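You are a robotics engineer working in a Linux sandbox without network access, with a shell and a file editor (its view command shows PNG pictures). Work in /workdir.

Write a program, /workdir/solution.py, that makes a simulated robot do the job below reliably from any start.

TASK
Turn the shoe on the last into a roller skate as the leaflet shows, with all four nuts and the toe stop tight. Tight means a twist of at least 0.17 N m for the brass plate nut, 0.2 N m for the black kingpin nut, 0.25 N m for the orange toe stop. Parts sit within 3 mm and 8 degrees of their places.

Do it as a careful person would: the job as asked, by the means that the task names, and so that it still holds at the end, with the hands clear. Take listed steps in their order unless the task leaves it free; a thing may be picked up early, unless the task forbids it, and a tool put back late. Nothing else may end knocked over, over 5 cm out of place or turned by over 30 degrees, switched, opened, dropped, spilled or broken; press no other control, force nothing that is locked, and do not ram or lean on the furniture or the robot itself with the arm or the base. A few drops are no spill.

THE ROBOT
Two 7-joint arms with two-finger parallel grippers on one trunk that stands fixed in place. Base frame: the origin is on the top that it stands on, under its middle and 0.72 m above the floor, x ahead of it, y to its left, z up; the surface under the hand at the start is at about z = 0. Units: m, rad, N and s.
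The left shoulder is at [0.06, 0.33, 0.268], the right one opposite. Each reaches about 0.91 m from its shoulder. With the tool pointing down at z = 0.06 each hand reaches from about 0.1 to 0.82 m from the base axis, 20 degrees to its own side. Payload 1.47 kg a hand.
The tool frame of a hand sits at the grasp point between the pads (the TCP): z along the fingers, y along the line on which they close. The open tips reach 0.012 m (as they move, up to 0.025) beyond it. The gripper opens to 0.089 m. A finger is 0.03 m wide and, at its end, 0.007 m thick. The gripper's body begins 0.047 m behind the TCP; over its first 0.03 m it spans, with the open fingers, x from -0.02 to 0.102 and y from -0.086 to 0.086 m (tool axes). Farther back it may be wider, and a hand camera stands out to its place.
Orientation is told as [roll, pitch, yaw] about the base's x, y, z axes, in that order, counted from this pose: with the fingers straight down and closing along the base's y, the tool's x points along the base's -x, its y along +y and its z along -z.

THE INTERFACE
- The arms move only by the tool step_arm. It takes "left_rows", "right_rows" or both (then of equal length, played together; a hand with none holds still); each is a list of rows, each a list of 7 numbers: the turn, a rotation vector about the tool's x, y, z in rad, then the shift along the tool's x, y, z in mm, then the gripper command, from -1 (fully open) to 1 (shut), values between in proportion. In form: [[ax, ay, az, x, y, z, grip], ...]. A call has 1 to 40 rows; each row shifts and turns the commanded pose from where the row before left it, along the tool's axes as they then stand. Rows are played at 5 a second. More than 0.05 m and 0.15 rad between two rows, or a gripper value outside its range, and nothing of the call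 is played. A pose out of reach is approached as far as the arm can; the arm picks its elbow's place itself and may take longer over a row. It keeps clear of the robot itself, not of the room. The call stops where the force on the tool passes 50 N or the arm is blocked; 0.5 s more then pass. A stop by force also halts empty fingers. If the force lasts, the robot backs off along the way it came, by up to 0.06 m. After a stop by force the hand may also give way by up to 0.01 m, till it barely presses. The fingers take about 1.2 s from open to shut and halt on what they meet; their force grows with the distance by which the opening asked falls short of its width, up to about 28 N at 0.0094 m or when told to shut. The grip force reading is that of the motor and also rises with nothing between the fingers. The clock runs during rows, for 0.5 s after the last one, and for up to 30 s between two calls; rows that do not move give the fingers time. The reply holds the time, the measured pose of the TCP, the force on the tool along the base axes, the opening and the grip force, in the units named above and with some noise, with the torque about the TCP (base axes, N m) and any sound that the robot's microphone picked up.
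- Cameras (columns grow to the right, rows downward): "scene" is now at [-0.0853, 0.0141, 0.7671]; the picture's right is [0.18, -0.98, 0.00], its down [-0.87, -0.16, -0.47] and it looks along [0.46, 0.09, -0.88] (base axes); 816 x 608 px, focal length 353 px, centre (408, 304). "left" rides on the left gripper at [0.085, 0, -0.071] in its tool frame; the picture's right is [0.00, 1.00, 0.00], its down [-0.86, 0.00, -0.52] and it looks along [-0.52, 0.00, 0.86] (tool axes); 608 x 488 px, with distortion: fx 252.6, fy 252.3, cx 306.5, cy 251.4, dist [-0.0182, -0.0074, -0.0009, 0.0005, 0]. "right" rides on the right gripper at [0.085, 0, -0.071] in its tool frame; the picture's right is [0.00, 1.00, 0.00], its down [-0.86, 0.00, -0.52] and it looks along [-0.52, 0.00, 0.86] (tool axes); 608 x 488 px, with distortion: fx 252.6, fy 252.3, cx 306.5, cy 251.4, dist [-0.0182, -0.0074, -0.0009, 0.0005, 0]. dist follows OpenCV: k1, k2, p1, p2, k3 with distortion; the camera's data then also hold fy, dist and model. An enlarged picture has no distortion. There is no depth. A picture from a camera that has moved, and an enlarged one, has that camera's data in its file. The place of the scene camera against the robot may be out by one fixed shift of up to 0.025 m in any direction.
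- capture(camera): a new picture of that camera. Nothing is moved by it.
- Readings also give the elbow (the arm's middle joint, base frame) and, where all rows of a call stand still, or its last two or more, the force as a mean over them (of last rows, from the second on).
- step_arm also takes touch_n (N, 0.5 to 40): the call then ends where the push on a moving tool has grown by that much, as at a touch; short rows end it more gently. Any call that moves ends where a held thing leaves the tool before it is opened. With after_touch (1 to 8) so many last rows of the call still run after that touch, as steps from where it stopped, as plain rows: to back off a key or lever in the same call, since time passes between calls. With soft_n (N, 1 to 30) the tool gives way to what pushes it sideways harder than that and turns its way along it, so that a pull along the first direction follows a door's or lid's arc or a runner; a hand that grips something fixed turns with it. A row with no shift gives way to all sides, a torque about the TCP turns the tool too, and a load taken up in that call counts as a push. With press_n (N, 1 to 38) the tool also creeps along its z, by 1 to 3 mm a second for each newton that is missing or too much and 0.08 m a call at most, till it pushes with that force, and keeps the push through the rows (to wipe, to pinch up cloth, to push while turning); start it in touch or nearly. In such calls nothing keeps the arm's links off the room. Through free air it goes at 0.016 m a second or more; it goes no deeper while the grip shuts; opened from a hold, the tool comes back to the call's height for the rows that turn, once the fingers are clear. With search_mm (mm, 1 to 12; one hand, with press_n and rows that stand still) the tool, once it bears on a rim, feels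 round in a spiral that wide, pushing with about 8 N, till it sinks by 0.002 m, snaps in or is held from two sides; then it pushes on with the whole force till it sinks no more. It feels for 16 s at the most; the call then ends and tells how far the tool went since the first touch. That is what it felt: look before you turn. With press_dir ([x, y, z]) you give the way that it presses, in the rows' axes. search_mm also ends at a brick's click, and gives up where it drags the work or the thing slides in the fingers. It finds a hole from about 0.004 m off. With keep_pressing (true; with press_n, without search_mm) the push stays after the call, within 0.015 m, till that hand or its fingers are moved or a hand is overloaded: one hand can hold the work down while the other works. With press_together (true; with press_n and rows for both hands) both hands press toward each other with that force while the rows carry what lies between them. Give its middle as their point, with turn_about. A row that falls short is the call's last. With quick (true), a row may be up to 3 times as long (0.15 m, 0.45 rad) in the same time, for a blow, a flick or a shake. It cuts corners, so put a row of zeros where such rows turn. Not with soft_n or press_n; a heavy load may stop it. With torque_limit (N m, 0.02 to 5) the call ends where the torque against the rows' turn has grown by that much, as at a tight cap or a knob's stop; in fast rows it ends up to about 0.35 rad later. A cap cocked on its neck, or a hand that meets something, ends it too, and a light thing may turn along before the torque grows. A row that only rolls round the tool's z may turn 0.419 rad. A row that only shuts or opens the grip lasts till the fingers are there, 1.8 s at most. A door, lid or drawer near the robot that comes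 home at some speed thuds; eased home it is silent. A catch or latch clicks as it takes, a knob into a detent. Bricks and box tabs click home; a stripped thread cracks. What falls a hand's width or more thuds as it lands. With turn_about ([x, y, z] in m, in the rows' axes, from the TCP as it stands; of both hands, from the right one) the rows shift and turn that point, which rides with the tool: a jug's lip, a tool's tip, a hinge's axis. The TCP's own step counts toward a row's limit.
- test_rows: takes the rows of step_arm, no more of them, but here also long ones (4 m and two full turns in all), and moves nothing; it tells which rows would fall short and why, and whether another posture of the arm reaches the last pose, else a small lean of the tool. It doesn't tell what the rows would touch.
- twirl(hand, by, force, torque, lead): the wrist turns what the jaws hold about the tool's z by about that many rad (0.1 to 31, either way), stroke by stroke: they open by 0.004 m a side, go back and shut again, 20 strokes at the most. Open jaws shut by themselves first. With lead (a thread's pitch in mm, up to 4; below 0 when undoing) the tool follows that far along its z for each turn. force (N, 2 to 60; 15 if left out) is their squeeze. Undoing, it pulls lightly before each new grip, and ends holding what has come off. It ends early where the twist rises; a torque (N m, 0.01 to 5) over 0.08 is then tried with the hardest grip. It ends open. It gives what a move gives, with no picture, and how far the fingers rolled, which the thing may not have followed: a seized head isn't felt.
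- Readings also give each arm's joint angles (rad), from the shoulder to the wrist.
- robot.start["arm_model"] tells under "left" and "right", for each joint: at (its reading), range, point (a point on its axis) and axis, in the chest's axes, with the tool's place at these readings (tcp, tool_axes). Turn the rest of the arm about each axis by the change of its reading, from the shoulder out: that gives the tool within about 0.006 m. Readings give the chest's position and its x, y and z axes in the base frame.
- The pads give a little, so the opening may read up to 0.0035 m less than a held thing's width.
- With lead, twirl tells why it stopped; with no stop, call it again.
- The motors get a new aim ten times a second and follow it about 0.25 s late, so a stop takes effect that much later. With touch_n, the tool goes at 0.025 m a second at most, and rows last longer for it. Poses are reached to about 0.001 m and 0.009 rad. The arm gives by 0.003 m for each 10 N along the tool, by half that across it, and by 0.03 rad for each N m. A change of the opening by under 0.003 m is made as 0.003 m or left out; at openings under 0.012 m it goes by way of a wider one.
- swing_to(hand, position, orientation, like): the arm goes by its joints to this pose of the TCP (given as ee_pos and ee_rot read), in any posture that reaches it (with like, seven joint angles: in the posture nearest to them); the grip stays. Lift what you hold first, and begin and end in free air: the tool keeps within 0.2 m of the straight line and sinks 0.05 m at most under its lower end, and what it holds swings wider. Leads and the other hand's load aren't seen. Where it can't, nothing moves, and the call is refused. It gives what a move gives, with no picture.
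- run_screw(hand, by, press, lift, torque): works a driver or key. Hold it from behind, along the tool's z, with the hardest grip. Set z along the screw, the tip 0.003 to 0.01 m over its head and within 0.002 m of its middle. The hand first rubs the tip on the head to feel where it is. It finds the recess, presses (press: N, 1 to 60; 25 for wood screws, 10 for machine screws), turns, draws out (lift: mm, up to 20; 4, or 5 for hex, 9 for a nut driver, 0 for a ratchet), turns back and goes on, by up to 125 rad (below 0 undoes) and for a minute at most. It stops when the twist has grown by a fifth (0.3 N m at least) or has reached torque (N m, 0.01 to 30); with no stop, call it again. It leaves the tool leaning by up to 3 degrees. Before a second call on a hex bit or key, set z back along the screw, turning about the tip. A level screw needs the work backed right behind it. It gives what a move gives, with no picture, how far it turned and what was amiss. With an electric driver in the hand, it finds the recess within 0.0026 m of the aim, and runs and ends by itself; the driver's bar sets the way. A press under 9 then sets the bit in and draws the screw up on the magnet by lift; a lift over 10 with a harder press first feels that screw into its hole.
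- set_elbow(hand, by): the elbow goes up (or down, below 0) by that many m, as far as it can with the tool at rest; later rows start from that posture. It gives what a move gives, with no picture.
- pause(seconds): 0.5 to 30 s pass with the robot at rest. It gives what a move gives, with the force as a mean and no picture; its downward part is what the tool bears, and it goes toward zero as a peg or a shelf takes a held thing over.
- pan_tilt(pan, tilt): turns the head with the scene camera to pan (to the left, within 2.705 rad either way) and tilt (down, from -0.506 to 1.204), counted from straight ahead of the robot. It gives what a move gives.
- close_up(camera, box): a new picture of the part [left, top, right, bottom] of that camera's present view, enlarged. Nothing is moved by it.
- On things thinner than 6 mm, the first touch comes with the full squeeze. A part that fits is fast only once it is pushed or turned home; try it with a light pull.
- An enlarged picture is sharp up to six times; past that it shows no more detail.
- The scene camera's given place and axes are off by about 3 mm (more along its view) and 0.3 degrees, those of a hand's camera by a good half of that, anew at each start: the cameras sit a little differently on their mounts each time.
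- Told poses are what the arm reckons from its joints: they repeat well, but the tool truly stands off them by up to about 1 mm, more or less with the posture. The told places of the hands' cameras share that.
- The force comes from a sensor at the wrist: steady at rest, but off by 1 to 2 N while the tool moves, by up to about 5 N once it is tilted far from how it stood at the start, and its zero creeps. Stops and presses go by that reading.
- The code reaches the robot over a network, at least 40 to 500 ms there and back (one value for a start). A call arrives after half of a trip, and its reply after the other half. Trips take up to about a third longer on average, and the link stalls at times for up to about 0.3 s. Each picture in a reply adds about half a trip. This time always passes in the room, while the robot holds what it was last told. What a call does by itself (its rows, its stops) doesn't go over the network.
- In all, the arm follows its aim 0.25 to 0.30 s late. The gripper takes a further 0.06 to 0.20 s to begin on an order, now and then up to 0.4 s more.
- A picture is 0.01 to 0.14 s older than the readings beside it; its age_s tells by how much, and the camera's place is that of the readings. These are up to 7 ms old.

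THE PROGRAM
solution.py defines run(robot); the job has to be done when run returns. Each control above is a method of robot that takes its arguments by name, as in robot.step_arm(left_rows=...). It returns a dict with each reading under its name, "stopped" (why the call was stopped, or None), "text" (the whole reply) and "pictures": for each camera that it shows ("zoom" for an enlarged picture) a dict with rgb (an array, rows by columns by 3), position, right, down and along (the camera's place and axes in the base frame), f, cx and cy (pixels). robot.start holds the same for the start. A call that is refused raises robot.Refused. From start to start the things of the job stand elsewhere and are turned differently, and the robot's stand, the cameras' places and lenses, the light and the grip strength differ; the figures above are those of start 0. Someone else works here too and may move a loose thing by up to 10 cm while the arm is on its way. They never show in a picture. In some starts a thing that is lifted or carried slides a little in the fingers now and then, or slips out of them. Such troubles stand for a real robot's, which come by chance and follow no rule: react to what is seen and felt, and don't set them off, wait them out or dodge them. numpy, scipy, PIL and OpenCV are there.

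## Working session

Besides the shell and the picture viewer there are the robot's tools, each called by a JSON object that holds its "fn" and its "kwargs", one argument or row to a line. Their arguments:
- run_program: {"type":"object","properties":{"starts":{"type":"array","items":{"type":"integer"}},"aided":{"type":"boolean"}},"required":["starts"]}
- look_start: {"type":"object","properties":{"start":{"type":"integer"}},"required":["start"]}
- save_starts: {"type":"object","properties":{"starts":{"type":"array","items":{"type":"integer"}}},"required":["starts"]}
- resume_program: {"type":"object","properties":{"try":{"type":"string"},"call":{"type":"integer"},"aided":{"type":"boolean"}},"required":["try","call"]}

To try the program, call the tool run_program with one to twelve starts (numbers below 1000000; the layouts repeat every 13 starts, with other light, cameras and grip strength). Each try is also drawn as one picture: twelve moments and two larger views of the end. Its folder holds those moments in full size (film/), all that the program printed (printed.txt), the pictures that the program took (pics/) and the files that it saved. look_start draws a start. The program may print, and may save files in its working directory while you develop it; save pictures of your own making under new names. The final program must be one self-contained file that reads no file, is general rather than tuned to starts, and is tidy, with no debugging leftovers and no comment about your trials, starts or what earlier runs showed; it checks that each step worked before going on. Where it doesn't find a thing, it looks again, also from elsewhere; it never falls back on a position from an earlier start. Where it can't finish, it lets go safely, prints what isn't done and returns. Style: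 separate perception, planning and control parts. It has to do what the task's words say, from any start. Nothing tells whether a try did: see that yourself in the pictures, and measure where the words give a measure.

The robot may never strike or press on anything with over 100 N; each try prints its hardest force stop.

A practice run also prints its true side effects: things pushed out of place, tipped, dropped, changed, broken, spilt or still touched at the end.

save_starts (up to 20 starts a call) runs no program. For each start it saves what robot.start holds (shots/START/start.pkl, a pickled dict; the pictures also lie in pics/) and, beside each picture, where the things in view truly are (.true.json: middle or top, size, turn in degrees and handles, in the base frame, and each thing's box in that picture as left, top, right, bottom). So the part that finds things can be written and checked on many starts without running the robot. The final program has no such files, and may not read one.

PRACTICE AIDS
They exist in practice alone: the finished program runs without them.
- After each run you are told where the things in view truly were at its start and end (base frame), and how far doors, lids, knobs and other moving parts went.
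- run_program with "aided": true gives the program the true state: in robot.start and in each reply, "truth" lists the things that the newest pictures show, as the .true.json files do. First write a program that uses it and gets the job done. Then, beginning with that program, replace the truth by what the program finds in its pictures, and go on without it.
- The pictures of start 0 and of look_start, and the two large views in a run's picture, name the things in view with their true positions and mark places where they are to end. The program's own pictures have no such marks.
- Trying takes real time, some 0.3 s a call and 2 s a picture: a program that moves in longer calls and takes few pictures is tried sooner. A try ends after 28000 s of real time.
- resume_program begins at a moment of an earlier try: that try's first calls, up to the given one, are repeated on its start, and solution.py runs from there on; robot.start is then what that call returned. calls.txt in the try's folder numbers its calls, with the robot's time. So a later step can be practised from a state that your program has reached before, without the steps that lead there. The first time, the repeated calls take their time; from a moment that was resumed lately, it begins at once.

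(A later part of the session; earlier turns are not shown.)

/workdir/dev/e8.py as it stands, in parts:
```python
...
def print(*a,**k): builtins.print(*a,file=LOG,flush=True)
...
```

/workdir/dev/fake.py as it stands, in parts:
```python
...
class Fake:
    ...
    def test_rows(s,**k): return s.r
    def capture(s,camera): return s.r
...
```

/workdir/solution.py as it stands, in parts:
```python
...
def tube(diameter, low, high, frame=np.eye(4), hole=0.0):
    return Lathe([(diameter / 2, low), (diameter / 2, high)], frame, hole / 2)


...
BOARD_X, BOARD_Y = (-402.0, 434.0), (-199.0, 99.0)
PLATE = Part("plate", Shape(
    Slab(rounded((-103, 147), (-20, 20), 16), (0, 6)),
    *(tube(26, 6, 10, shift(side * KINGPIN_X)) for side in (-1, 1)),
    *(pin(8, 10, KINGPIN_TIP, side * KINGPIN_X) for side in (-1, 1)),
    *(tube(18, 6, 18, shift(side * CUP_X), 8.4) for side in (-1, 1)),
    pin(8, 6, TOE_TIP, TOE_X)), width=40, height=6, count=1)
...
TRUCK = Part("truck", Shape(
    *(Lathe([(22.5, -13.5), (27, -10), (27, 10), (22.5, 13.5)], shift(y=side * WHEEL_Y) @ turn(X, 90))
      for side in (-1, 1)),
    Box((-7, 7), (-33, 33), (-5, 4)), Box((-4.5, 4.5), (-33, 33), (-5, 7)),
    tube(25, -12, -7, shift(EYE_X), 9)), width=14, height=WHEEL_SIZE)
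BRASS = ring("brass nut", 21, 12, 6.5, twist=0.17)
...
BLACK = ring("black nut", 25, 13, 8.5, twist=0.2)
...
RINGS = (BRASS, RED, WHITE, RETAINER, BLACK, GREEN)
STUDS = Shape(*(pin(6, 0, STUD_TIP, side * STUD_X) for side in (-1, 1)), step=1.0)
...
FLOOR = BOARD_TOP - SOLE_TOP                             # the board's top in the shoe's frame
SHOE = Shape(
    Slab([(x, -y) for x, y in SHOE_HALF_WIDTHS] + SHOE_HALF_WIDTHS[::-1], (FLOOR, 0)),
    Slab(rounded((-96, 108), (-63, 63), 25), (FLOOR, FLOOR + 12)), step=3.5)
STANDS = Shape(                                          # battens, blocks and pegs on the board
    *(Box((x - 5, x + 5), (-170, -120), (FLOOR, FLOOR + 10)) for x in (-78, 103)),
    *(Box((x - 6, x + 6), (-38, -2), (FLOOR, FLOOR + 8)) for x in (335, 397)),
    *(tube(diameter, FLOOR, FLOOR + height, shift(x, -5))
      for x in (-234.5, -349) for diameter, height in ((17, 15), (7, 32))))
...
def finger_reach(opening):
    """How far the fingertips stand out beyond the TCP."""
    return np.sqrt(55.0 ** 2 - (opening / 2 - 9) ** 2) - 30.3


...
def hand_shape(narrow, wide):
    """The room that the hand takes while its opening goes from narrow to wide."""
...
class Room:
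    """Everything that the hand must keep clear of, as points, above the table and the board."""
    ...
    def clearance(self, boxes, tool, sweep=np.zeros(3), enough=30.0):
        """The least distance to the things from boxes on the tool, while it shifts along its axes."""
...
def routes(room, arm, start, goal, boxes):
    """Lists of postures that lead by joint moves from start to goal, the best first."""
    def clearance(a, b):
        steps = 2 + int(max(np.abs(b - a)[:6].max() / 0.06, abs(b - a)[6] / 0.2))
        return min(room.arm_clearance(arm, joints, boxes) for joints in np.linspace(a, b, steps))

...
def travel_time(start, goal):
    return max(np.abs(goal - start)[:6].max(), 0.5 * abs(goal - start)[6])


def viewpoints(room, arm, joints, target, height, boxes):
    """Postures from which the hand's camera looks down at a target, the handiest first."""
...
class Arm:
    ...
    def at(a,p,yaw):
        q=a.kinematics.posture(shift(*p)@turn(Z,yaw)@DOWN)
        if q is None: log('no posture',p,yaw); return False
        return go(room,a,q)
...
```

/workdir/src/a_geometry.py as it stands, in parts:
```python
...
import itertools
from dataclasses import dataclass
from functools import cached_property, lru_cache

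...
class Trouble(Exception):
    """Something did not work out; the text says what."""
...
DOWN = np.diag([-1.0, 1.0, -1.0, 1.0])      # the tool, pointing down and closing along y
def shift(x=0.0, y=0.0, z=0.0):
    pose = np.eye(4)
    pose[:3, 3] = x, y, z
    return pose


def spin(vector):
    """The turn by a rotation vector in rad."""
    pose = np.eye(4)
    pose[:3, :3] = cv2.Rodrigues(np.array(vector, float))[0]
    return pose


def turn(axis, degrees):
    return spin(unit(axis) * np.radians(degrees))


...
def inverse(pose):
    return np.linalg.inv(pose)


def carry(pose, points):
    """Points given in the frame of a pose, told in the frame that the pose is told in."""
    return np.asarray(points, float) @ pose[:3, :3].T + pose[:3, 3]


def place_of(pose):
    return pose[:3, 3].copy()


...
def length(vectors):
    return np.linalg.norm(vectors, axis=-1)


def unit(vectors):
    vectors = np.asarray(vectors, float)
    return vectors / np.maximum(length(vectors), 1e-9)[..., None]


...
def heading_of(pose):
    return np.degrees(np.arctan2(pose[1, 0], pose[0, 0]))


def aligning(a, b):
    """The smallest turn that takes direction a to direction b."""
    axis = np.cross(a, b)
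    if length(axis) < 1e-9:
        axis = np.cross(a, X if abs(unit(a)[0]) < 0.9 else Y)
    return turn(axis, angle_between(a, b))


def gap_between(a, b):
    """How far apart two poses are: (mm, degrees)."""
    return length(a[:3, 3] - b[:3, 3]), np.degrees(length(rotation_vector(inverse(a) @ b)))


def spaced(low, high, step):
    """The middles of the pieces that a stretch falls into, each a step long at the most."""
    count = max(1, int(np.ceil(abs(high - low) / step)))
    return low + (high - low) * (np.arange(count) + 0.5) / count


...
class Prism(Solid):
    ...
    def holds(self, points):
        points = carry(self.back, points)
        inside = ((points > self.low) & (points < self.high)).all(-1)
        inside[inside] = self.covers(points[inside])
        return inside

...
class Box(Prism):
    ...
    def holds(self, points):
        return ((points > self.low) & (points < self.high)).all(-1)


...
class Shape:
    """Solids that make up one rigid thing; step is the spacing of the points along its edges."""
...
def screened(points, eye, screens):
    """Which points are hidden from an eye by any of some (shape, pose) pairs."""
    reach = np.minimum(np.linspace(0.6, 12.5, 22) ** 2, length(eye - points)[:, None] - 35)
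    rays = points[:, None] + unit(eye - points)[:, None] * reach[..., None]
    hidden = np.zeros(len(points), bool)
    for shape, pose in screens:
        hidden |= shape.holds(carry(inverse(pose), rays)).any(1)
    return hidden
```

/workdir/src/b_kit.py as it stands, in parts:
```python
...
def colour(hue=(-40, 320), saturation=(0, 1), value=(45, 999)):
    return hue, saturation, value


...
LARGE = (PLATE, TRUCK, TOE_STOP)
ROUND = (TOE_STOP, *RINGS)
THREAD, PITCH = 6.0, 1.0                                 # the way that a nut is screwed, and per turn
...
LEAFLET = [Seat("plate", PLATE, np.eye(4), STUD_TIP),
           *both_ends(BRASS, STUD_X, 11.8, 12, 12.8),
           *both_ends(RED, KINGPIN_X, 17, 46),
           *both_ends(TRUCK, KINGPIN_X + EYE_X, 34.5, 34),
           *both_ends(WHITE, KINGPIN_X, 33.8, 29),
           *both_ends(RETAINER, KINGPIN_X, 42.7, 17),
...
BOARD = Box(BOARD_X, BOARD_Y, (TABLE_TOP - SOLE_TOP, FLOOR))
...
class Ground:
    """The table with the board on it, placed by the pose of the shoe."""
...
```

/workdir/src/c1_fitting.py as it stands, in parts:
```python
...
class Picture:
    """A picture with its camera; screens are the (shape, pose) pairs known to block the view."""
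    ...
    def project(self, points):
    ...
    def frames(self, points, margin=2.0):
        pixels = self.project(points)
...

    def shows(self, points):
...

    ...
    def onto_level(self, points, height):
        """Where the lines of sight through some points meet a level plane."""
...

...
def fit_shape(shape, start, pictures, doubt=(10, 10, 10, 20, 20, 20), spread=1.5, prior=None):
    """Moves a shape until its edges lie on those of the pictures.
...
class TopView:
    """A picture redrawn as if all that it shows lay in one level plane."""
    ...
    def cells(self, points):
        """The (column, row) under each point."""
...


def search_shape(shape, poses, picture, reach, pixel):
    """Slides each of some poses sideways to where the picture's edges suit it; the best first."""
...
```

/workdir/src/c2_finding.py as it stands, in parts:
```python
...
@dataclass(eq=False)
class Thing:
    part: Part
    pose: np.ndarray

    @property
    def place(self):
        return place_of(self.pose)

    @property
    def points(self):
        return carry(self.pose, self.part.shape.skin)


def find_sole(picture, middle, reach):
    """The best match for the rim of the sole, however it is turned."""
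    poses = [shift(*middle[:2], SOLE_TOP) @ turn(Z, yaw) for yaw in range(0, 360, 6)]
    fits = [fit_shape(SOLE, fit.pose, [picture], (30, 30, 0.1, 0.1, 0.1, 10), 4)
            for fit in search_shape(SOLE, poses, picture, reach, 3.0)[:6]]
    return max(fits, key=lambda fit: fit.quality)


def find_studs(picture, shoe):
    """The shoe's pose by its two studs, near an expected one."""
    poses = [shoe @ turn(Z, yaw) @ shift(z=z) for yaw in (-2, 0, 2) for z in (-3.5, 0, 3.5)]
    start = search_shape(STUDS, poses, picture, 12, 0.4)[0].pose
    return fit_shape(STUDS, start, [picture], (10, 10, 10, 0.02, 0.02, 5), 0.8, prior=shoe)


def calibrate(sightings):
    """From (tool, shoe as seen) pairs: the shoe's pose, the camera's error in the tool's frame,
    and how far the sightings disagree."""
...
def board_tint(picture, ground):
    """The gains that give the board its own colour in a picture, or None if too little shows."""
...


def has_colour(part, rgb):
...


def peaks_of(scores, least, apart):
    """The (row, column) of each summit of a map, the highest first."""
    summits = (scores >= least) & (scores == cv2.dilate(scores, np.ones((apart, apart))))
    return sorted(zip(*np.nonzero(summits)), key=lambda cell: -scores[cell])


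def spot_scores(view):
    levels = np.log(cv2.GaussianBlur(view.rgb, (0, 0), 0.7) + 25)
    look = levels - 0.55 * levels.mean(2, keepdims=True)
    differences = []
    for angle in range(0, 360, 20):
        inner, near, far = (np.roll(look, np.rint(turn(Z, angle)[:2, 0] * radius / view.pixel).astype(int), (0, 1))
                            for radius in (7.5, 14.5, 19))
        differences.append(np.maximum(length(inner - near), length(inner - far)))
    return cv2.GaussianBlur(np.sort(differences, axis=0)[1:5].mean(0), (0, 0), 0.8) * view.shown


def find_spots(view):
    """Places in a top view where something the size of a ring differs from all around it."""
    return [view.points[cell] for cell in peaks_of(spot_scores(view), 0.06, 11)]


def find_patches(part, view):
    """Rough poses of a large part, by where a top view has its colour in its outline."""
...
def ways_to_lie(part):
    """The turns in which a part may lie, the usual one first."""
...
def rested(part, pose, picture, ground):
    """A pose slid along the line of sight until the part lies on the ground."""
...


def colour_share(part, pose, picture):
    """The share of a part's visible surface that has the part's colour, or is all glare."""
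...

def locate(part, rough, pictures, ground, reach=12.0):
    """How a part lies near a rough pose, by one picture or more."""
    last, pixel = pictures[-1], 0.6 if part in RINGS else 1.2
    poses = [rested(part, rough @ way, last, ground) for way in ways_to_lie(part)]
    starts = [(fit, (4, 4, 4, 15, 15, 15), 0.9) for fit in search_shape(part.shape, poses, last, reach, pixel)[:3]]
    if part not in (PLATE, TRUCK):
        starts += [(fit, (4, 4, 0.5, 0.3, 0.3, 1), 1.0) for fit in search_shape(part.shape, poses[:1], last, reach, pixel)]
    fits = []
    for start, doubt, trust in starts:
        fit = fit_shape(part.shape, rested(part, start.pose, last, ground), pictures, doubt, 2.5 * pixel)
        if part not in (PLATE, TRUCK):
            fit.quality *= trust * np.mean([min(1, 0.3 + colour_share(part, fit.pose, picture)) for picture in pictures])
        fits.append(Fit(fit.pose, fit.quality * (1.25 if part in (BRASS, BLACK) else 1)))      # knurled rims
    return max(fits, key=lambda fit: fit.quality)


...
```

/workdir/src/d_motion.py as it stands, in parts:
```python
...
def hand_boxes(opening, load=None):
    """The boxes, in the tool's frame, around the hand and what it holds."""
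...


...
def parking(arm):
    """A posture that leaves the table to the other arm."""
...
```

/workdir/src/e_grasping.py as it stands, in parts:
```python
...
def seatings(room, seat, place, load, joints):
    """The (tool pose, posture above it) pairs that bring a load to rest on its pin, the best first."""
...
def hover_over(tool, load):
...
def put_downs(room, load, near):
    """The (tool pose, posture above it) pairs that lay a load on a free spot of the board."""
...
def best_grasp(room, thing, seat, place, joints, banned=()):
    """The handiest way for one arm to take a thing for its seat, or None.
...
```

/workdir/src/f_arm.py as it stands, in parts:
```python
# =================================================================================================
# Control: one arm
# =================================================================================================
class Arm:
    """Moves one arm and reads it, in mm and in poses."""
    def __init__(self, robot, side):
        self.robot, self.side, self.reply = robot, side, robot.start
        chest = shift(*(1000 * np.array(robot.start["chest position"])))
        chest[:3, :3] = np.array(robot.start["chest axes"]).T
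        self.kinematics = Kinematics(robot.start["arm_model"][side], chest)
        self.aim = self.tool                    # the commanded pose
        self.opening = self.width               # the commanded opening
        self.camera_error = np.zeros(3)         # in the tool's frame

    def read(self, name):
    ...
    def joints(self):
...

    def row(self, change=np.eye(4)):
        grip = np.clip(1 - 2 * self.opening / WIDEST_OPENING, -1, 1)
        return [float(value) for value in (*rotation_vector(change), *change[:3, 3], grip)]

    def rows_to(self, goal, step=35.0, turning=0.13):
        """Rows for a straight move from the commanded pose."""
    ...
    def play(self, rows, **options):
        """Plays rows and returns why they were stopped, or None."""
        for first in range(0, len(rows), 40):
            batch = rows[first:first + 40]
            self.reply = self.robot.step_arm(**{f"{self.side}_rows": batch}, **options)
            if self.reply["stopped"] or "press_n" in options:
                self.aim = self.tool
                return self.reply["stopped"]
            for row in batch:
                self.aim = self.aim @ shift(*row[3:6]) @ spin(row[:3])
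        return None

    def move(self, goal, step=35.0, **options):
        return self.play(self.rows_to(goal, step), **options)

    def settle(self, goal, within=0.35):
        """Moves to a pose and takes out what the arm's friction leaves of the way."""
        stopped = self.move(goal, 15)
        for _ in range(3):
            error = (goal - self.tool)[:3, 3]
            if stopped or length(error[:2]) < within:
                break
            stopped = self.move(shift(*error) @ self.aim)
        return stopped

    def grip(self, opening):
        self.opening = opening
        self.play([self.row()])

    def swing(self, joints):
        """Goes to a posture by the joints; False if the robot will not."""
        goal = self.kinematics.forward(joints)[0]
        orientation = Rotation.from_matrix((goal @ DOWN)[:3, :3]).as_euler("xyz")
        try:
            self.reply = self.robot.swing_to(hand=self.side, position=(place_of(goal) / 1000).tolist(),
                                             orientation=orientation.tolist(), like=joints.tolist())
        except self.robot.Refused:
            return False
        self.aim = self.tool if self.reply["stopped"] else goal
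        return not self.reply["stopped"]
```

```bash
cd /workdir; python3 - <<'E'
p='src/a_geometry.py'; s=open(p).read()
s=s.replace('''    reach = np.minimum(np.linspace(0.6, 12.5, 22) ** 2, length(eye - points)[:, None] - 35)
    rays = points[:, None] + unit(eye - points)[:, None] * reach[..., None]
''','''    distances = length(eye - points)[:, None] - 35
    reach = np.minimum(np.r_[np.arange(0.6, 7, 0.57) ** 2, np.arange(54, distances.max(initial=0), 9)], distances)
    rays = points[:, None] + unit(eye - points)[:, None] * reach[..., None]
''')
s=s.replace('from dataclasses import dataclass\n','from dataclasses import dataclass, field\n')
open(p,'w').write(s)

p='src/c2_finding.py'; s=open(p).read()
s=s.replace('''class Thing:
    part: Part
    pose: np.ndarray
''','''class Thing:
    part: Part
    pose: np.ndarray
    quality: float = 1.0                                # how well it was seen
    failed: list = field(default_factory=list)          # the tool poses that did not get it
''')
s=s.replace('''        return carry(self.pose, self.part.shape.skin)

''','''        return carry(self.pose, self.part.shape.skin)

    @property
    def rough(self):
        """Its place, and its heading if it has one."""
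        return shift(*self.place) @ aligning(Y, Y if self.part in ROUND else self.pose[:3, 1] * (1, 1, 0))

''',1)
s=s.replace('''def spot_scores(view):
    levels''','''def in_range(picture, points):
    """Which points a picture shows well enough to tell whether a small part lies there."""
    offsets = points - picture.eye
    return picture.frames(points, 14) & (length(offsets[..., :2]) < -0.9 * offsets[..., 2])


def ground_view(picture, ground):
    """The board and the table around it, as if seen from above."""
    view = TopView(picture, carry(ground.shoe, (np.mean(BOARD_X), np.mean(BOARD_Y), FLOOR + 9)), 540, 2.0)
    view.shown &= ground.over(BOARD, view.points, 120)
    return view


def find_spots(view, least):
    """Places in a top view where something the size of a ring differs from all around it."""
    levels''')
s=s.replace('''    return cv2.GaussianBlur(np.sort(differences, axis=0)[1:5].mean(0), (0, 0), 0.8) * view.shown


def find_spots(view):
    """Places in a top view where something the size of a ring differs from all around it."""
    return [view.points[cell] for cell in peaks_of(spot_scores(view), 0.06, 11)]
''','''    scores = cv2.GaussianBlur(np.sort(differences, axis=0)[1:5].mean(0), (0, 0), 0.8) * view.shown
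    return [shift(*view.points[cell]) for cell in peaks_of(scores, least, 11)]
''')
s=s.replace('''    return sorted(zip(*np.nonzero(summits)), key=lambda cell: -scores[cell])
''','''    cells = []
    for cell in sorted(zip(*np.nonzero(summits)), key=lambda cell: -scores[cell]):
        if all(length(np.subtract(cell, other)) > apart / 2 for other in cells):
            cells.append(cell)
    return cells
''')
a=s.index('def locate(')
s=s[:a]+'''def credence(part, fit, pictures):
    """How far a fit is to be believed, by its edges and its colour."""
    if part not in ROUND:
        return fit.quality
    colours = np.mean([min(1, 0.3 + colour_share(part, fit.pose, picture)) for picture in pictures])
    return fit.quality * colours * (1.25 if part in (BRASS, BLACK) else 1)      # knurled rims blur


def bedded(part, pose, pictures, ground):
    """A fitted pose, corrected by what is known of things that lie on the ground."""
    if part in ROUND and abs(pose[2, 2]) > np.cos(np.radians(6)):
        pose = shift(*place_of(pose)) @ turn(Y, 0 if pose[2, 2] > 0 else 180)
    gap = ground.gap(part.shape, pose)
    if len(pictures) == 1 and abs(gap) < 7:
        return rested(part, pose, pictures[0], ground)
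    return shift(z=-gap) @ pose if abs(gap) < 2.5 else pose


def locate(part, rough, pictures, ground, reach=12.0):
    """The part as it lies near a rough pose, by one picture or more."""
    last, pixel = pictures[-1], 0.6 if part in RINGS else 1.2
    poses = [rested(part, rough @ way, last, ground) for way in ways_to_lie(part)]
    starts = [(fit, (4, 4, 4, 15, 15, 15), 0.9) for fit in search_shape(part.shape, poses, last, reach, pixel)[:3]]
    if part in ROUND:
        starts += [(fit, (4, 4, 0.5, 0.3, 0.3, 1), 1.0) for fit in search_shape(part.shape, poses[:1], last, reach, pixel)]
    things = []
    for start, doubt, trust in starts:
        fit = fit_shape(part.shape, rested(part, start.pose, last, ground), pictures, doubt, 2.5 * pixel)
        things.append(Thing(part, bedded(part, fit.pose, pictures, ground), trust * credence(part, fit, pictures)))
    return max(things, key=lambda thing: thing.quality)


def identify(parts, rough, pictures, ground):
    """Which of some parts lies at a rough pose, and how; None if none of them does."""
    around = carry(rough, [turn(Z, angle)[:3, 0] * radius for angle in range(0, 360, 15) for radius in (5, 7, 9)])
    colours = pictures[-1].colours(around)
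    things = [locate(part, rough, pictures, ground, 9 if part in RINGS else 14) for part in parts
              if part in LARGE or has_colour(part, colours).mean() > (0.03 if part is BRASS else 0.15)]
    return max((thing for thing in things if thing.quality > 0.36), key=lambda thing: thing.quality, default=None)


def find_in_hand(load, tool, picture):
    """A load as it really sits between the jaws, in the tool's frame."""
    part, expected = load.part, tool @ load.pose
    closing = np.abs(load.pose[1, :3])

    def fit(start, way, angle):
        doubt = np.r_[0.3 + way * (1 - closing), 0.5 + angle * closing + 5 * Y * (part is TRUCK)]
        return fit_shape(part.shape, start, [picture], doubt, 1.2 if part in RINGS else 2.0, prior=expected)

    angles = np.arange(-4, 5) * min(10, 400 / part.size)
    slid = search_shape(part.shape, [expected @ turn(closing, angle) for angle in angles], picture, 10,
                        0.5 if part in RINGS else 1.0)
    firm = fit(expected, 0.6, 2)
    loose = max((fit(start.pose, 4, 20) for start in slid[:3]), key=lambda fit: fit.quality)
    best = loose if loose.quality > max(firm.quality + 0.08, 0.4) else firm
    return Thing(part, inverse(tool) @ best.pose, best.quality)


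def find_on_pin(seat, place, picture):
    """The part as it sits on the pin of its seat, at whatever height."""
    things = []
    for height in np.arange(0, seat.entry + 1, 3):
        fit = fit_shape(seat.part.shape, shift(z=height) @ place, [picture], (0.6, 0.6, 2, 2, 2, 2), 1.2)
        things.append(Thing(seat.part, fit.pose, credence(seat.part, fit, [picture]) * (1.15 if height == 0 else 1)))
    return max(things, key=lambda thing: thing.quality)


class Scene:
    """What is known of the shoe, of what is fitted to it and of the loose parts."""

    def __init__(self, shoe, shoulders):
        self.shoe = shoe
        self.plate = np.eye(4)              # in the shoe's frame
        self.fitted, self.loose = [], []
        self.trunk = Shape(tube(110, 0, 700), *(tube(126, 0, 330, shift(*at[:2])) for at in shoulders), step=7)

    @property
    def ground(self):
        return Ground(self.shoe)

    def place_for(self, seat):
        return self.shoe @ self.plate @ seat.pose

    def wanted(self, part):
        return part.count - sum(seat.part is part for seat in self.fitted)

    def lying(self, part):
        return [thing for thing in self.loose if thing.part is part]

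    def missing(self, part):
        return len(self.lying(part)) < self.wanted(part)

    def add(self, thing):
        """Notes a thing; where that makes too many of its kind, the least certain one goes."""
        self.loose.append(thing)
        if len(self.lying(thing.part)) > self.wanted(thing.part):
            self.loose.remove(min(self.lying(thing.part), key=lambda other: other.quality))

    def solids(self, things):
        """(shape, pose) pairs of all that stands fast and of some loose things."""
        return [(self.trunk, np.eye(4)), *((shape, self.shoe) for shape in (SHOE, STUDS, STANDS)),
                *((seat.part.shape, self.place_for(seat)) for seat in self.fitted),
                *((thing.part.shape, thing.pose) for thing in things)]
'''
open(p,'w').write(s)

p='src/f_arm.py'; s=open(p).read()
s=s.replace('''        self.camera_error = np.zeros(3)         # in the tool's frame
''','''        self.load = None                        # what it holds, in the tool's frame
        self.shoe = None                        # where the shoe stands by this arm's reckoning
        self.camera_error = np.zeros(3)         # in the tool's frame
        self.tint = 1.0
        self.lens, self.lens_tool = Picture(robot.start["pictures"][side]), self.tool
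''')
s=s.replace('''    def row(self, change=np.eye(4)):''','''    @property
    def roll(self):
        """The wrist's angle, counted the way that tightens."""
        return self.kinematics.sense * self.joints[6]

    def picture(self, screens=(), place=None, reach=None):
        """A picture of the hand's camera: all that it sees, or enlarged around a place."""
        if place is None:
            data = self.robot.capture(camera=self.side)["pictures"][self.side]
        else:
            corners = place + reach * np.r_[np.eye(3), -np.eye(3)]
            pixels = self.lens.project(carry(self.lens_tool @ inverse(self.tool), corners))
            size = self.lens.size
            half = size / 2 * np.clip((np.ptp(pixels, axis=0) / size).max(), 0.17, 1)
            middle = np.clip((pixels.min(0) + pixels.max(0)) / 2, half, size - half)
            box = [int(value) for value in (*(middle - half), *(middle + half))]
            data = self.robot.close_up(camera=self.side, box=box)["pictures"]["zoom"]
        hand = hand_shape(round(self.width), round(self.width)), self.tool
        return Picture(data, self.tool[:3, :3] @ self.camera_error, self.tint, [hand, *screens])

    def check_load(self):
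        if self.load is not None and self.width < self.load.part.width - 5:
            part, self.load = self.load.part, None
            raise Trouble(f"the {part.name} left the fingers")

    def row(self, change=np.eye(4)):''')
s=s.replace('''            if self.reply["stopped"] or "press_n" in options:
                self.aim = self.tool
                return self.reply["stopped"]
            for row in batch:
                self.aim = self.aim @ shift(*row[3:6]) @ spin(row[:3])
        return None
''','''            for row in batch:
                self.aim = self.aim @ shift(*row[3:6]) @ spin(row[:3])
            if self.reply["stopped"] or "press_n" in options:
                self.aim = self.tool
            self.check_load()
            if self.reply["stopped"]:
                return self.reply["stopped"]
        return None
''')
s=s.replace('''    def settle(self, goal''','''    def can_reach(self, goal):
        return "fall short" not in self.robot.test_rows(**{f"{self.side}_rows": self.rows_to(goal)})["text"]

    def settle(self, goal''')
s=s.replace('''        stopped = self.move(goal, 15)
        for _ in range(3):
            error = (goal - self.tool)[:3, 3]
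            if stopped or length(error[:2]) < within:
                break
            stopped = self.move(shift(*error) @ self.aim)
''','''        stopped = self.move(goal, 10, touch_n=7)
        for _ in range(3):
            error = (goal - self.tool)[:3, 3]
            if stopped or length(np.cross(error, goal[:3, 2])) < within:
                break
            stopped = self.move(shift(*error) @ self.aim, touch_n=7)
''')
s=s.replace('''        self.opening = opening
        self.play([self.row()])
''','''        if abs(opening - self.opening) > 0.5:
            self.opening = opening
            self.play([self.row()])

    def let_go(self, play=RELEASE):
        part, self.load = self.load.part, None
        self.grip(part.width + play)
''')
s=s.replace('''        self.aim = self.tool if self.reply["stopped"] else goal
        return not self.reply["stopped"]
''','''        self.aim = self.tool if self.reply["stopped"] else goal
        self.check_load()
        if self.reply["stopped"]:
            raise Trouble(f"the {self.side} arm was stopped on its way")
        return True

    def go(self, room, posture):
        """Goes to a posture by a clear route; False if there is none."""
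        for skipped in range(3):
            ways = routes(room, self.joints, posture, hand_boxes(self.width, self.load))
            route = next(itertools.islice(ways, skipped, None), None)
            if route is None or all(self.swing(via) for via in route):
                return route is not None
        return False


class Bench:
    """The two arms, of which one works while the other stands aside, and the scene before them."""

    def __init__(self, robot):
        self.robot = robot
        self.arms = [Arm(robot, side) for side in ("left", "right")]
        self.arm = None
        self.scene = Scene(find_shoe(robot), [arm.kinematics.shoulder for arm in self.arms])
        self.dismissed = []                 # places that looked like a part and were none

    def room(self, arm=None, without=None):
        things = [thing for thing in self.scene.loose if thing is not without]
        return Room((arm or self.arm).kinematics, self.scene.ground, self.scene.solids(things))

    def park(self, arm):
        posture = parking(arm.kinematics)
        if travel_time(arm.joints, posture) > 0.2 and not arm.go(self.room(arm), posture):
            raise Trouble(f"the {arm.side} arm finds no way out")

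    def use(self, arm):
        if arm is not self.arm:
            self.park(self.other(arm))
            self.arm = arm
            self.scene.shoe = self.scene.shoe if arm.shoe is None else arm.shoe

    def other(self, arm):
        return self.arms[arm is self.arms[0]]

    def arm_for(self, place):
        return min(self.arms, key=lambda arm: abs(place[1] - arm.kinematics.shoulder[1]) - 150 * (arm is self.arm))

    def view(self, target, height):
        """Brings the camera above a target; False if it cannot get there."""
        room, arm = self.room(), self.arm
        postures = viewpoints(room, arm.joints, target, height, hand_boxes(arm.width, arm.load))
        return any(arm.go(room, posture) for posture in itertools.islice(postures, 8))

    def close_up(self, place, part, without=None):
        """An enlarged picture of a part at a place."""
        large = [thing for thing in self.scene.loose if thing.part in LARGE and length(thing.place - place) > 25]
        return self.arm.picture(self.scene.solids(large), place, part.size + 22)
''')
s=s.replace("def close_up(self, place, part, without=None):","def close_up(self, place, part):")
s=s.replace("# Control: one arm","# Control: the arms")
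open(p,'w').write(s)
E
cat > src/g_looking.py <<'E'


# =================================================================================================
# Control: looking
# =================================================================================================

TABLE_MIDDLE = np.array([300.0, 0.0, 0.0])


def find_shoe(robot):
    """The shoe's rough pose, from the first pictures or else by turning the head."""
    def pictures():
        yield from (robot.start["pictures"][camera] for camera in ("left", "right", "scene"))
        for pan, tilt in itertools.product((0.0, 0.5, -0.5), (1.15, 0.85)):
            robot.pan_tilt(pan=pan, tilt=tilt)
            yield robot.capture(camera="scene")["pictures"]["scene"]

    for data in pictures():
        fit = find_sole(Picture(data), TABLE_MIDDLE, 220)
        if fit.quality > 0.6:
            return fit.pose
    raise Trouble("the shoe is not to be seen")


def views_around(bench, tool, yaws):
    """Takes the tool to a pose in the shoe's frame, turned by each of some yaws; yields at each."""
    arm, room = bench.arm, bench.room()
    postures = [room.reach(bench.scene.shoe @ tool @ turn(Z, yaw) @ DOWN) for yaw in yaws]
    postures = sorted((posture for posture in postures if posture is not None), key=lambda posture: posture[6])
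    if postures and abs(postures[-1][6] - arm.joints[6]) < abs(postures[0][6] - arm.joints[6]):
        postures.reverse()
    yield from (posture for posture in postures if arm.go(room, posture))


def measure_shoe(bench, arm):
    """Finds the studs from four sides, which also tells how the camera sits on the hand."""
    scene = bench.scene
    bench.use(arm)
    for first_yaw in (0, 30, 60):
        if not bench.view(place_of(scene.shoe), 240 + first_yaw):
            continue
        arm.tint = 1.0
        picture = arm.picture(scene.solids([]))
        tint = board_tint(picture, scene.ground)
        arm.tint = 1.0 if tint is None else tint
        picture.screens = picture.screens[:1]
        sole = find_sole(picture, place_of(scene.shoe), 45)
        if sole.quality > 0.5 and bench.other(arm).shoe is None:
            scene.shoe = sole.pose
        sightings = []
        for _ in views_around(bench, shift(z=75), range(first_yaw, 360, 90)):
            studs = find_studs(arm.picture([], carry(scene.shoe, 9 * Z), 40), scene.shoe)
            if studs.quality > 0.45:
                sightings.append((arm.tool, studs.pose))
        if len(sightings) >= 3:
            shoe, camera_error, disagreement = calibrate(sightings)
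            if disagreement < 1.3:
                scene.shoe = arm.shoe = shoe
                arm.camera_error = camera_error
                return
    raise Trouble(f"the {arm.side} camera does not make out the studs")


def measure_plate(bench):
    """Finds where, within the play of its holes, the plate lies on the sole."""
    scene = bench.scene
    others = [(seat.part.shape, scene.place_for(seat)) for seat in scene.fitted if seat.part is not PLATE]
    for yaws in ((90, 270), (60, 240)):
        pictures = [bench.arm.picture(others) for _ in views_around(bench, shift(22, 0, 100), yaws)]
        fit = fit_shape(PLATE.shape, scene.shoe @ scene.plate, pictures, (1.5, 1.5, 0.5, 0.3, 0.3, 2), 2.5)
        if fit.quality > 0.4:
            plate = inverse(scene.shoe) @ fit.pose
            scene.plate = shift(*plate[:2, 3]) @ turn(Z, heading_of(plate))
            return
    raise Trouble("the plate is not to be seen on the sole")


def inspect(bench, parts, rough, earlier=()):
    """Takes an enlarged picture of a place; returns which of some parts lies there, and the picture."""
    picture = bench.close_up(place_of(rough), max(parts, key=lambda part: part.size))
    return identify(parts, rough, [*earlier, picture], bench.scene.ground), picture


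def look_round(bench, least=0.11):
    """Takes a picture and brings what is known of the loose parts in it up to date."""
    scene = bench.scene
    picture = bench.arm.picture(scene.solids([]))
    fixed, view = list(picture.screens), ground_view(picture, scene.ground)

    def plain(place, radius):
        points = place + radius * np.array([X, Y, -X, -Y])
        return in_range(picture, place) and picture.shows(points).all()

    def matches(thing, rough):
        return length(picture.onto_level(thing.place, rough[2, 3]) - place_of(rough)) < 8 + thing.part.size / 4

    for kinds in (*([part] for part in LARGE), RINGS):
        parts = [part for part in kinds if scene.wanted(part)]
        if not parts:
            continue
        if kinds is RINGS:
            picture.screens += [(thing.part.shape, thing.pose) for thing in scene.loose if thing.part in LARGE]
        hints = find_spots(view, least) if kinds is RINGS else find_patches(parts[0], view)
        for thing in [thing for thing in scene.loose if thing.part in parts]:
            if plain(thing.place, 0.6 * thing.part.size) and not any(matches(thing, rough) for rough in hints):
                scene.loose.remove(thing)
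                hints.append(thing.rough)
                bench.dismissed = [place for place in bench.dismissed if length(place - thing.place) > 20]
        for rough in hints:
            known = any(matches(thing, rough) for thing in scene.loose if thing.part in parts)
            if not known and plain(place_of(rough), 4) and all(length(place_of(rough) - at) > 9 for at in bench.dismissed):
                found, _ = inspect(bench, parts, rough)
                if found is None:
                    bench.dismissed.append(place_of(rough))
                elif all(length(found.place - thing.place) > 10 for thing in scene.loose):
                    scene.add(found)
    return picture


def search(bench, parts):
    """Looks over the board and then over the table, view by view, till all of some parts are found."""
    scene = bench.scene
    for margin, height, least in ((0, 330, 0.11), (100, 260, 0.07), (60, 200, 0.04)):
        bench.dismissed = []
        xs, ys = (spaced(low - margin, high + margin, 30) for low, high in (BOARD_X, BOARD_Y))
        unseen = carry(scene.shoe, [(x, y, FLOOR + 9) for x in xs for y in ys])
        unseen = unseen[~screened(unseen, TABLE_MIDDLE + 1e4 * Z, scene.solids([]))] if False else unseen
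        unseen = unseen[~SHOE.holds(carry(inverse(scene.shoe), unseen)) & ~scene.trunk.holds(unseen)]
        for _ in range(16):
            if not any(scene.missing(part) for part in parts):
                return
            if len(unseen):
                crowd = (length(unseen[:, None] - unseen) < 0.4 * height).sum(1)
                handy = [1 if bench.arm_for(place) is bench.arm else 0.2 for place in unseen]
                target = unseen[np.argmax(crowd * handy / (300 + length(unseen - place_of(bench.arm.tool))))]
                bench.use(bench.arm_for(target))
                if bench.view(target, height):
                    picture = look_round(bench, least)
                    unseen = unseen[~(in_range(picture, unseen) & picture.shows(unseen))]
                unseen = unseen[length(unseen - target) > 45]


def examine(bench, thing, earlier=()):
    """Takes an enlarged picture of a loose thing, corrects its pose by it and returns the picture."""
    scene = bench.scene
    parts = [part for part in RINGS if scene.wanted(part)] if thing.part in RINGS else [thing.part]
    found, picture = inspect(bench, parts, thing.rough, earlier)
    if found is None or found.part is not thing.part:
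        scene.loose.remove(thing)
        if found is not None:
            scene.add(found)
        raise Trouble(f"the {thing.part.name} is not where it was seen")
    thing.pose, thing.quality = found.pose, found.quality
    return picture


def look_at_load(bench):
    arm = bench.arm
    picture = arm.picture([], carry(arm.tool, arm.load.place), arm.load.part.size + 14)
    arm.load = find_in_hand(arm.load, arm.tool, picture)


def height_on_pin(bench, seat, least):
    """How far above its seat the part is seen on its pin, or None if it is not there."""
    scene, arm = bench.scene, bench.arm
    place = scene.place_for(seat)
    over = scene.plate @ shift(seat.pose[0, 3], 0, 125)
    at_hand = [None] if length((place_of(arm.tool) - place_of(place))[:2]) < 30 else []
    best = None
    for _ in itertools.chain(at_hand, views_around(bench, over, (0, 180))):
        picture = bench.close_up(place_of(place) + seat.entry / 3 * Z, seat.part)
        found = find_on_pin(seat, place, picture)
        best = found if best is None or found.quality > best.quality else best
        if best.quality > least + 0.1 and best.place[2] - place[2, 3] < 2.5:
            break
    return best.place[2] - place[2, 3] if best is not None and best.quality > least else None
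E
sed -i '/if False else unseen/d' src/g_looking.py
cat > src/h_handling.py <<'E'


# =================================================================================================
# Control: taking, placing and screwing
# =================================================================================================

WRIST_SWEEP = 2.6           # rad either way


def rise(bench):
    """Lifts the hand straight up till it is clear of everything."""
    arm, room = bench.arm, bench.room()
    boxes = hand_boxes(arm.width, arm.load)
    for height in range(0, 150, 10):
        tool = shift(z=height) @ arm.aim
        if room.clearance(boxes, tool) > 25 and tool[2, 3] > 75:
            break
    if height and arm.move(tool, 20):
        raise Trouble(f"the {arm.side} hand does not come clear")


def plan_grasp(bench, arm, thing, seat):
    place = bench.scene.place_for(seat)
    return best_grasp(bench.room(arm, thing), thing, seat, place, arm.joints, thing.failed)


def look_closely(bench, arm, thing):
    """Looks at a loose thing and at what lies around it; returns the enlarged picture."""
    bench.use(arm)
    if not bench.view(thing.place, 170 if thing.part in RINGS else 210):
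        raise Trouble(f"the {thing.part.name} cannot be looked at")
    look_round(bench)
    if thing not in bench.scene.loose:
        raise Trouble(f"the {thing.part.name} has been moved")
    return examine(bench, thing)


def get_ready(bench, thing, seat):
    """Brings the handier arm in front of a thing, looking at it on the way; returns the grasp."""
    arm = bench.arm_for(thing.place)
    first = look_closely(bench, arm, thing)
    grasp = plan_grasp(bench, arm, thing, seat)
    if grasp is None or grasp.cost > 5:
        rival = plan_grasp(bench, bench.other(arm), thing, seat)
        if rival is not None and (grasp is None or rival.cost + 1 < grasp.cost):
            arm = bench.other(arm)
            first = look_closely(bench, arm, thing)
            grasp = plan_grasp(bench, arm, thing, seat)
    seen_twice = False
    for _ in range(8):
        if grasp is None:
            break
        arm.grip(grasp.opening)
        way, angle = gap_between(arm.tool, grasp.before)
        in_front = seen_twice and way < 20 and angle < 20
        if in_front and arm.can_reach(grasp.tool):
            return grasp
        if not in_front and arm.go(bench.room(), grasp.ready):
            examine(bench, thing, [first])
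            seen_twice = True
        else:
            thing.failed.append(grasp.tool)
        grasp = plan_grasp(bench, arm, thing, seat)
    raise Trouble(f"there is no way to take the {thing.part.name}")


def close_on(arm, tool, load):
    """Goes straight in to a tool pose and shuts the jaws on a part."""
    part, opening = load.part, arm.opening
    stopped = arm.move(tool @ shift(z=-45), 25) or arm.settle(tool @ shift(z=-14))
    stopped = stopped or arm.move(arm.aim @ shift(z=carry(inverse(arm.tool), place_of(tool))[2]), 3, touch_n=4)
    if stopped and gap_between(arm.tool, tool)[0] > 2.5:
        raise Trouble(f"the fingers met something on their way to the {part.name}")
    if stopped:
        arm.move(arm.aim @ shift(z=-0.7))
    arm.grip(0)
    if not -2.2 < arm.width - part.width < 3.2:
        arm.grip(opening)
        raise Trouble(f"the jaws did not get the {part.name}")
    miss = carry(inverse(arm.tool), place_of(tool)) * (1, 0, 1)
    arm.load = Thing(part, shift(*miss) @ load.pose)


def take(bench, seat):
    """Picks up a part for a seat."""
    scene, part = bench.scene, seat.part
    if scene.missing(part):
        search(bench, [part])
    if not scene.lying(part):
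        raise Trouble(f"no {part.name} is to be found")
    thing = min(scene.lying(part), key=lambda thing: (len(thing.failed), length(thing.place - place_of(bench.arm.tool))))
    grasp = get_ready(bench, thing, seat)
    arm = bench.arm
    try:
        close_on(arm, grasp.tool, grasp.load)
    except Trouble:
        thing.failed.append(grasp.tool)
        arm.move(grasp.before, 20)
        raise
    scene.loose.remove(thing)
    if arm.move(shift(z=15) @ arm.aim, 8, touch_n=15) or arm.move(grasp.after, 20):
        raise Trouble(f"the {part.name} does not come away")


def put_down(bench):
    """Lays what the hand holds on a free spot of the board."""
    arm, room = bench.arm, bench.room()
    for tool, posture in itertools.islice(put_downs(room, arm.load, place_of(arm.tool)), 12):
        if arm.go(room, posture) and arm.can_reach(tool):
            arm.move(shift(z=14) @ tool, 10, touch_n=7) or arm.move(shift(z=-2) @ tool, 3, touch_n=4)
            bench.scene.add(Thing(arm.load.part, arm.tool @ arm.load.pose))
            arm.let_go(2 * RELEASE)
            arm.move(arm.aim @ shift(z=-50), 15)
            return
    raise Trouble(f"there is no place for the {arm.load.part.name}")


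def bring_over(bench, seat):
    """Carries the load above its pin; returns the tool pose at which it will come to rest on it, or
    None if it cannot go on as it is held."""
    arm, room, place = bench.arm, bench.room(), bench.scene.place_for(seat)
    for looked in (False, True, True):
        for tool, posture in itertools.islice(seatings(room, seat, place, arm.load, arm.joints), 4):
            way, angle = gap_between(arm.tool, hover_over(tool, arm.load))
            if looked and way < 30 and angle < 25:
                return tool
            if arm.go(room, posture):
                look_at_load(bench)
                break
        else:
            break
    return None


def lower(arm, seat, tool):
    """Lowers the load down its pin, feeling for the way where it meets a rim."""
    def left():
        return arm.tool[2, 3] - tool[2, 3]

    for _ in range(3):
        arm.move(shift(z=-left() - 3) @ arm.aim, 3, touch_n=4)
        if left() > 2.5:
            arm.play([arm.row()] * 5, press_n=6, search_mm=4, press_dir=(-arm.tool[2, :3]).tolist())
        if left() <= 2.5:
            return
    if left() > seat.entry - seat.landing - 6:
        raise Trouble(f"the {seat.part.name} does not go on its pin")


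def put_on(bench, seat):
    """Puts the load on its pin and lets go; False if it cannot go on as it is held."""
    arm, tool = bench.arm, bring_over(bench, seat)
    if tool is None:
        return False
    arm.move(hover_over(tool, arm.load), 15)
    if arm.settle(shift(z=seat.entry - seat.landing + 6) @ tool):
        raise Trouble(f"the {seat.part.name} met something above its pin")
    lower(arm, seat, tool)
    arm.let_go(5 if seat.part.twist else RELEASE)
    return True


def take_hold_on_pin(bench, seat, height):
    """Grips a part that sits on its pin at a height; returns the tool pose at which it is seated."""
    arm, room, place = bench.arm, bench.room(), bench.scene.place_for(seat)
    arm.grip(seat.part.width + RELEASE)
    for _, hold in sorted(holds(seat.part), key=lambda choice: choice[0])[:4]:
        load = Thing(seat.part, inverse(hold))
        for tool, posture in itertools.islice(seatings(room, seat, place, load, arm.joints), 2):
            if arm.go(room, posture):
                close_on(arm, shift(z=height - seat.landing) @ tool, load)
                return tool
    raise Trouble(f"the {seat.name} is out of reach")


def screw_down(bench, seat):
    """Turns the nut that the open jaws stand around, stroke by stroke, till it is tight."""
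    arm, part = bench.arm, seat.part
    axis = bench.scene.shoe @ bench.scene.plate @ shift(seat.pose[0, 3], 0, seat.tips + finger_reach(part.width))

    def stroke(angle, pitch, step):
        count = max(1, int(np.ceil(abs(angle) / step)))
        return [arm.row(shift(z=pitch * angle / count / (2 * np.pi)) @ spin(angle / count * Z))] * count

    def take_anew(roll):
        arm.grip(part.width + 5)
        centred = axis @ turn(Z, heading_of(inverse(axis) @ arm.aim @ DOWN)) @ DOWN
        rows = arm.rows_to(centred, 5) + stroke(min(roll - arm.roll, 0), 0, 0.41)
        if arm.play(rows):
            raise Trouble(f"the fingers met something beside the {seat.name}")
        arm.grip(0)
        if abs(arm.width - part.width) > 2.5:
            arm.grip(part.width + 5)
            raise Trouble(f"the {seat.name} is not between the jaws")

    twist, snug = 1.35 * part.twist, False
    for _ in range(20):
        take_anew(1.0 if snug else -WRIST_SWEEP)
        if not snug:
            snug = "torque" in (arm.play(stroke(WRIST_SWEEP - arm.roll, 1.2 * PITCH, 0.41), torque_limit=0.1) or "")
        elif "torque" in (arm.play(stroke(1.2, 0, 0.04), torque_limit=twist) or ""):
            arm.grip(part.width + 5)
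            return
        else:
            twist, snug = max(twist - 0.015, 1.15 * part.twist), False
    arm.grip(part.width + 5)
    raise Trouble(f"the {seat.name} does not get tight")


# =================================================================================================
# Control: the job
# =================================================================================================

def free_hand(bench):
    """Brings the hand clear and lays down what it holds."""
    rise(bench)
    if bench.arm.load is not None:
        put_down(bench)


def fit(bench, seat):
    """Does one step of the leaflet and makes sure of it."""
    scene, part = bench.scene, seat.part
    height, tight = None, False
    for _ in range(10):
        felt = False
        try:
            free_hand(bench)
            if height is None:
                take(bench, seat)
                felt = put_on(bench, seat)
            else:
                lower(bench.arm, seat, take_hold_on_pin(bench, seat, height))
                bench.arm.let_go(5)
                felt = True
            if felt and part.twist:
                screw_down(bench, seat)
                tight = True
        except Trouble as trouble:
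            print(f"{seat.name}: {trouble}")
        try:
            free_hand(bench)
        except Trouble as trouble:
            print(f"{seat.name}: {trouble}")
        if bench.arm.load is None and (felt or height is not None or scene.missing(part)):
            height = height_on_pin(bench, seat, 0.3 if felt else 0.5)
            if height is not None and height < 2.5 and (tight or not part.twist):
                scene.fitted.append(seat)
                return
    raise Trouble(f"the {seat.name} could not be fitted")


def run(robot):
    bench = None
    try:
        bench = Bench(robot)
        for arm in bench.arms[::-1]:
            measure_shoe(bench, arm)
            arm.grip(36)
        search(bench, (*LARGE, *RINGS))
        for seat in LEAFLET:
            fit(bench, seat)
            if seat.part in (PLATE, BRASS):
                measure_plate(bench)
            print(f"{seat.name}: done")
    except (Trouble, robot.Refused) as trouble:
        print(f"Stopped: {trouble}.")
        print("Not done: " + ", ".join(seat.name for seat in LEAFLET[len(bench.scene.fitted) if bench else 0:]) + ".")
    if bench is not None and bench.arm is not None:
        try:
            free_hand(bench)
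            bench.park(bench.arm)
        except (Trouble, robot.Refused) as trouble:
            print(f"The hand is not clear: {trouble}.")
E
cat > dev/build.sh <<'E'
#!/bin/bash
# build.sh [extra files...]: solution.py = src/* (+ dev extras)
cd /workdir; cat src/*.py "$@" > solution.py; python3 -m pyflakes solution.py 2>/dev/null; python3 -c "import ast;ast.parse(open('solution.py').read())"; wc -l solution.py
E
chmod +x dev/build.sh; dev/build.sh; grep -n "def fit\b\|def fit(" src/*.py
```

```text
1842 solution.py
src/c2_finding.py:194:    def fit(start, way, angle):
src/h_handling.py:221:def fit(bench, seat):
```

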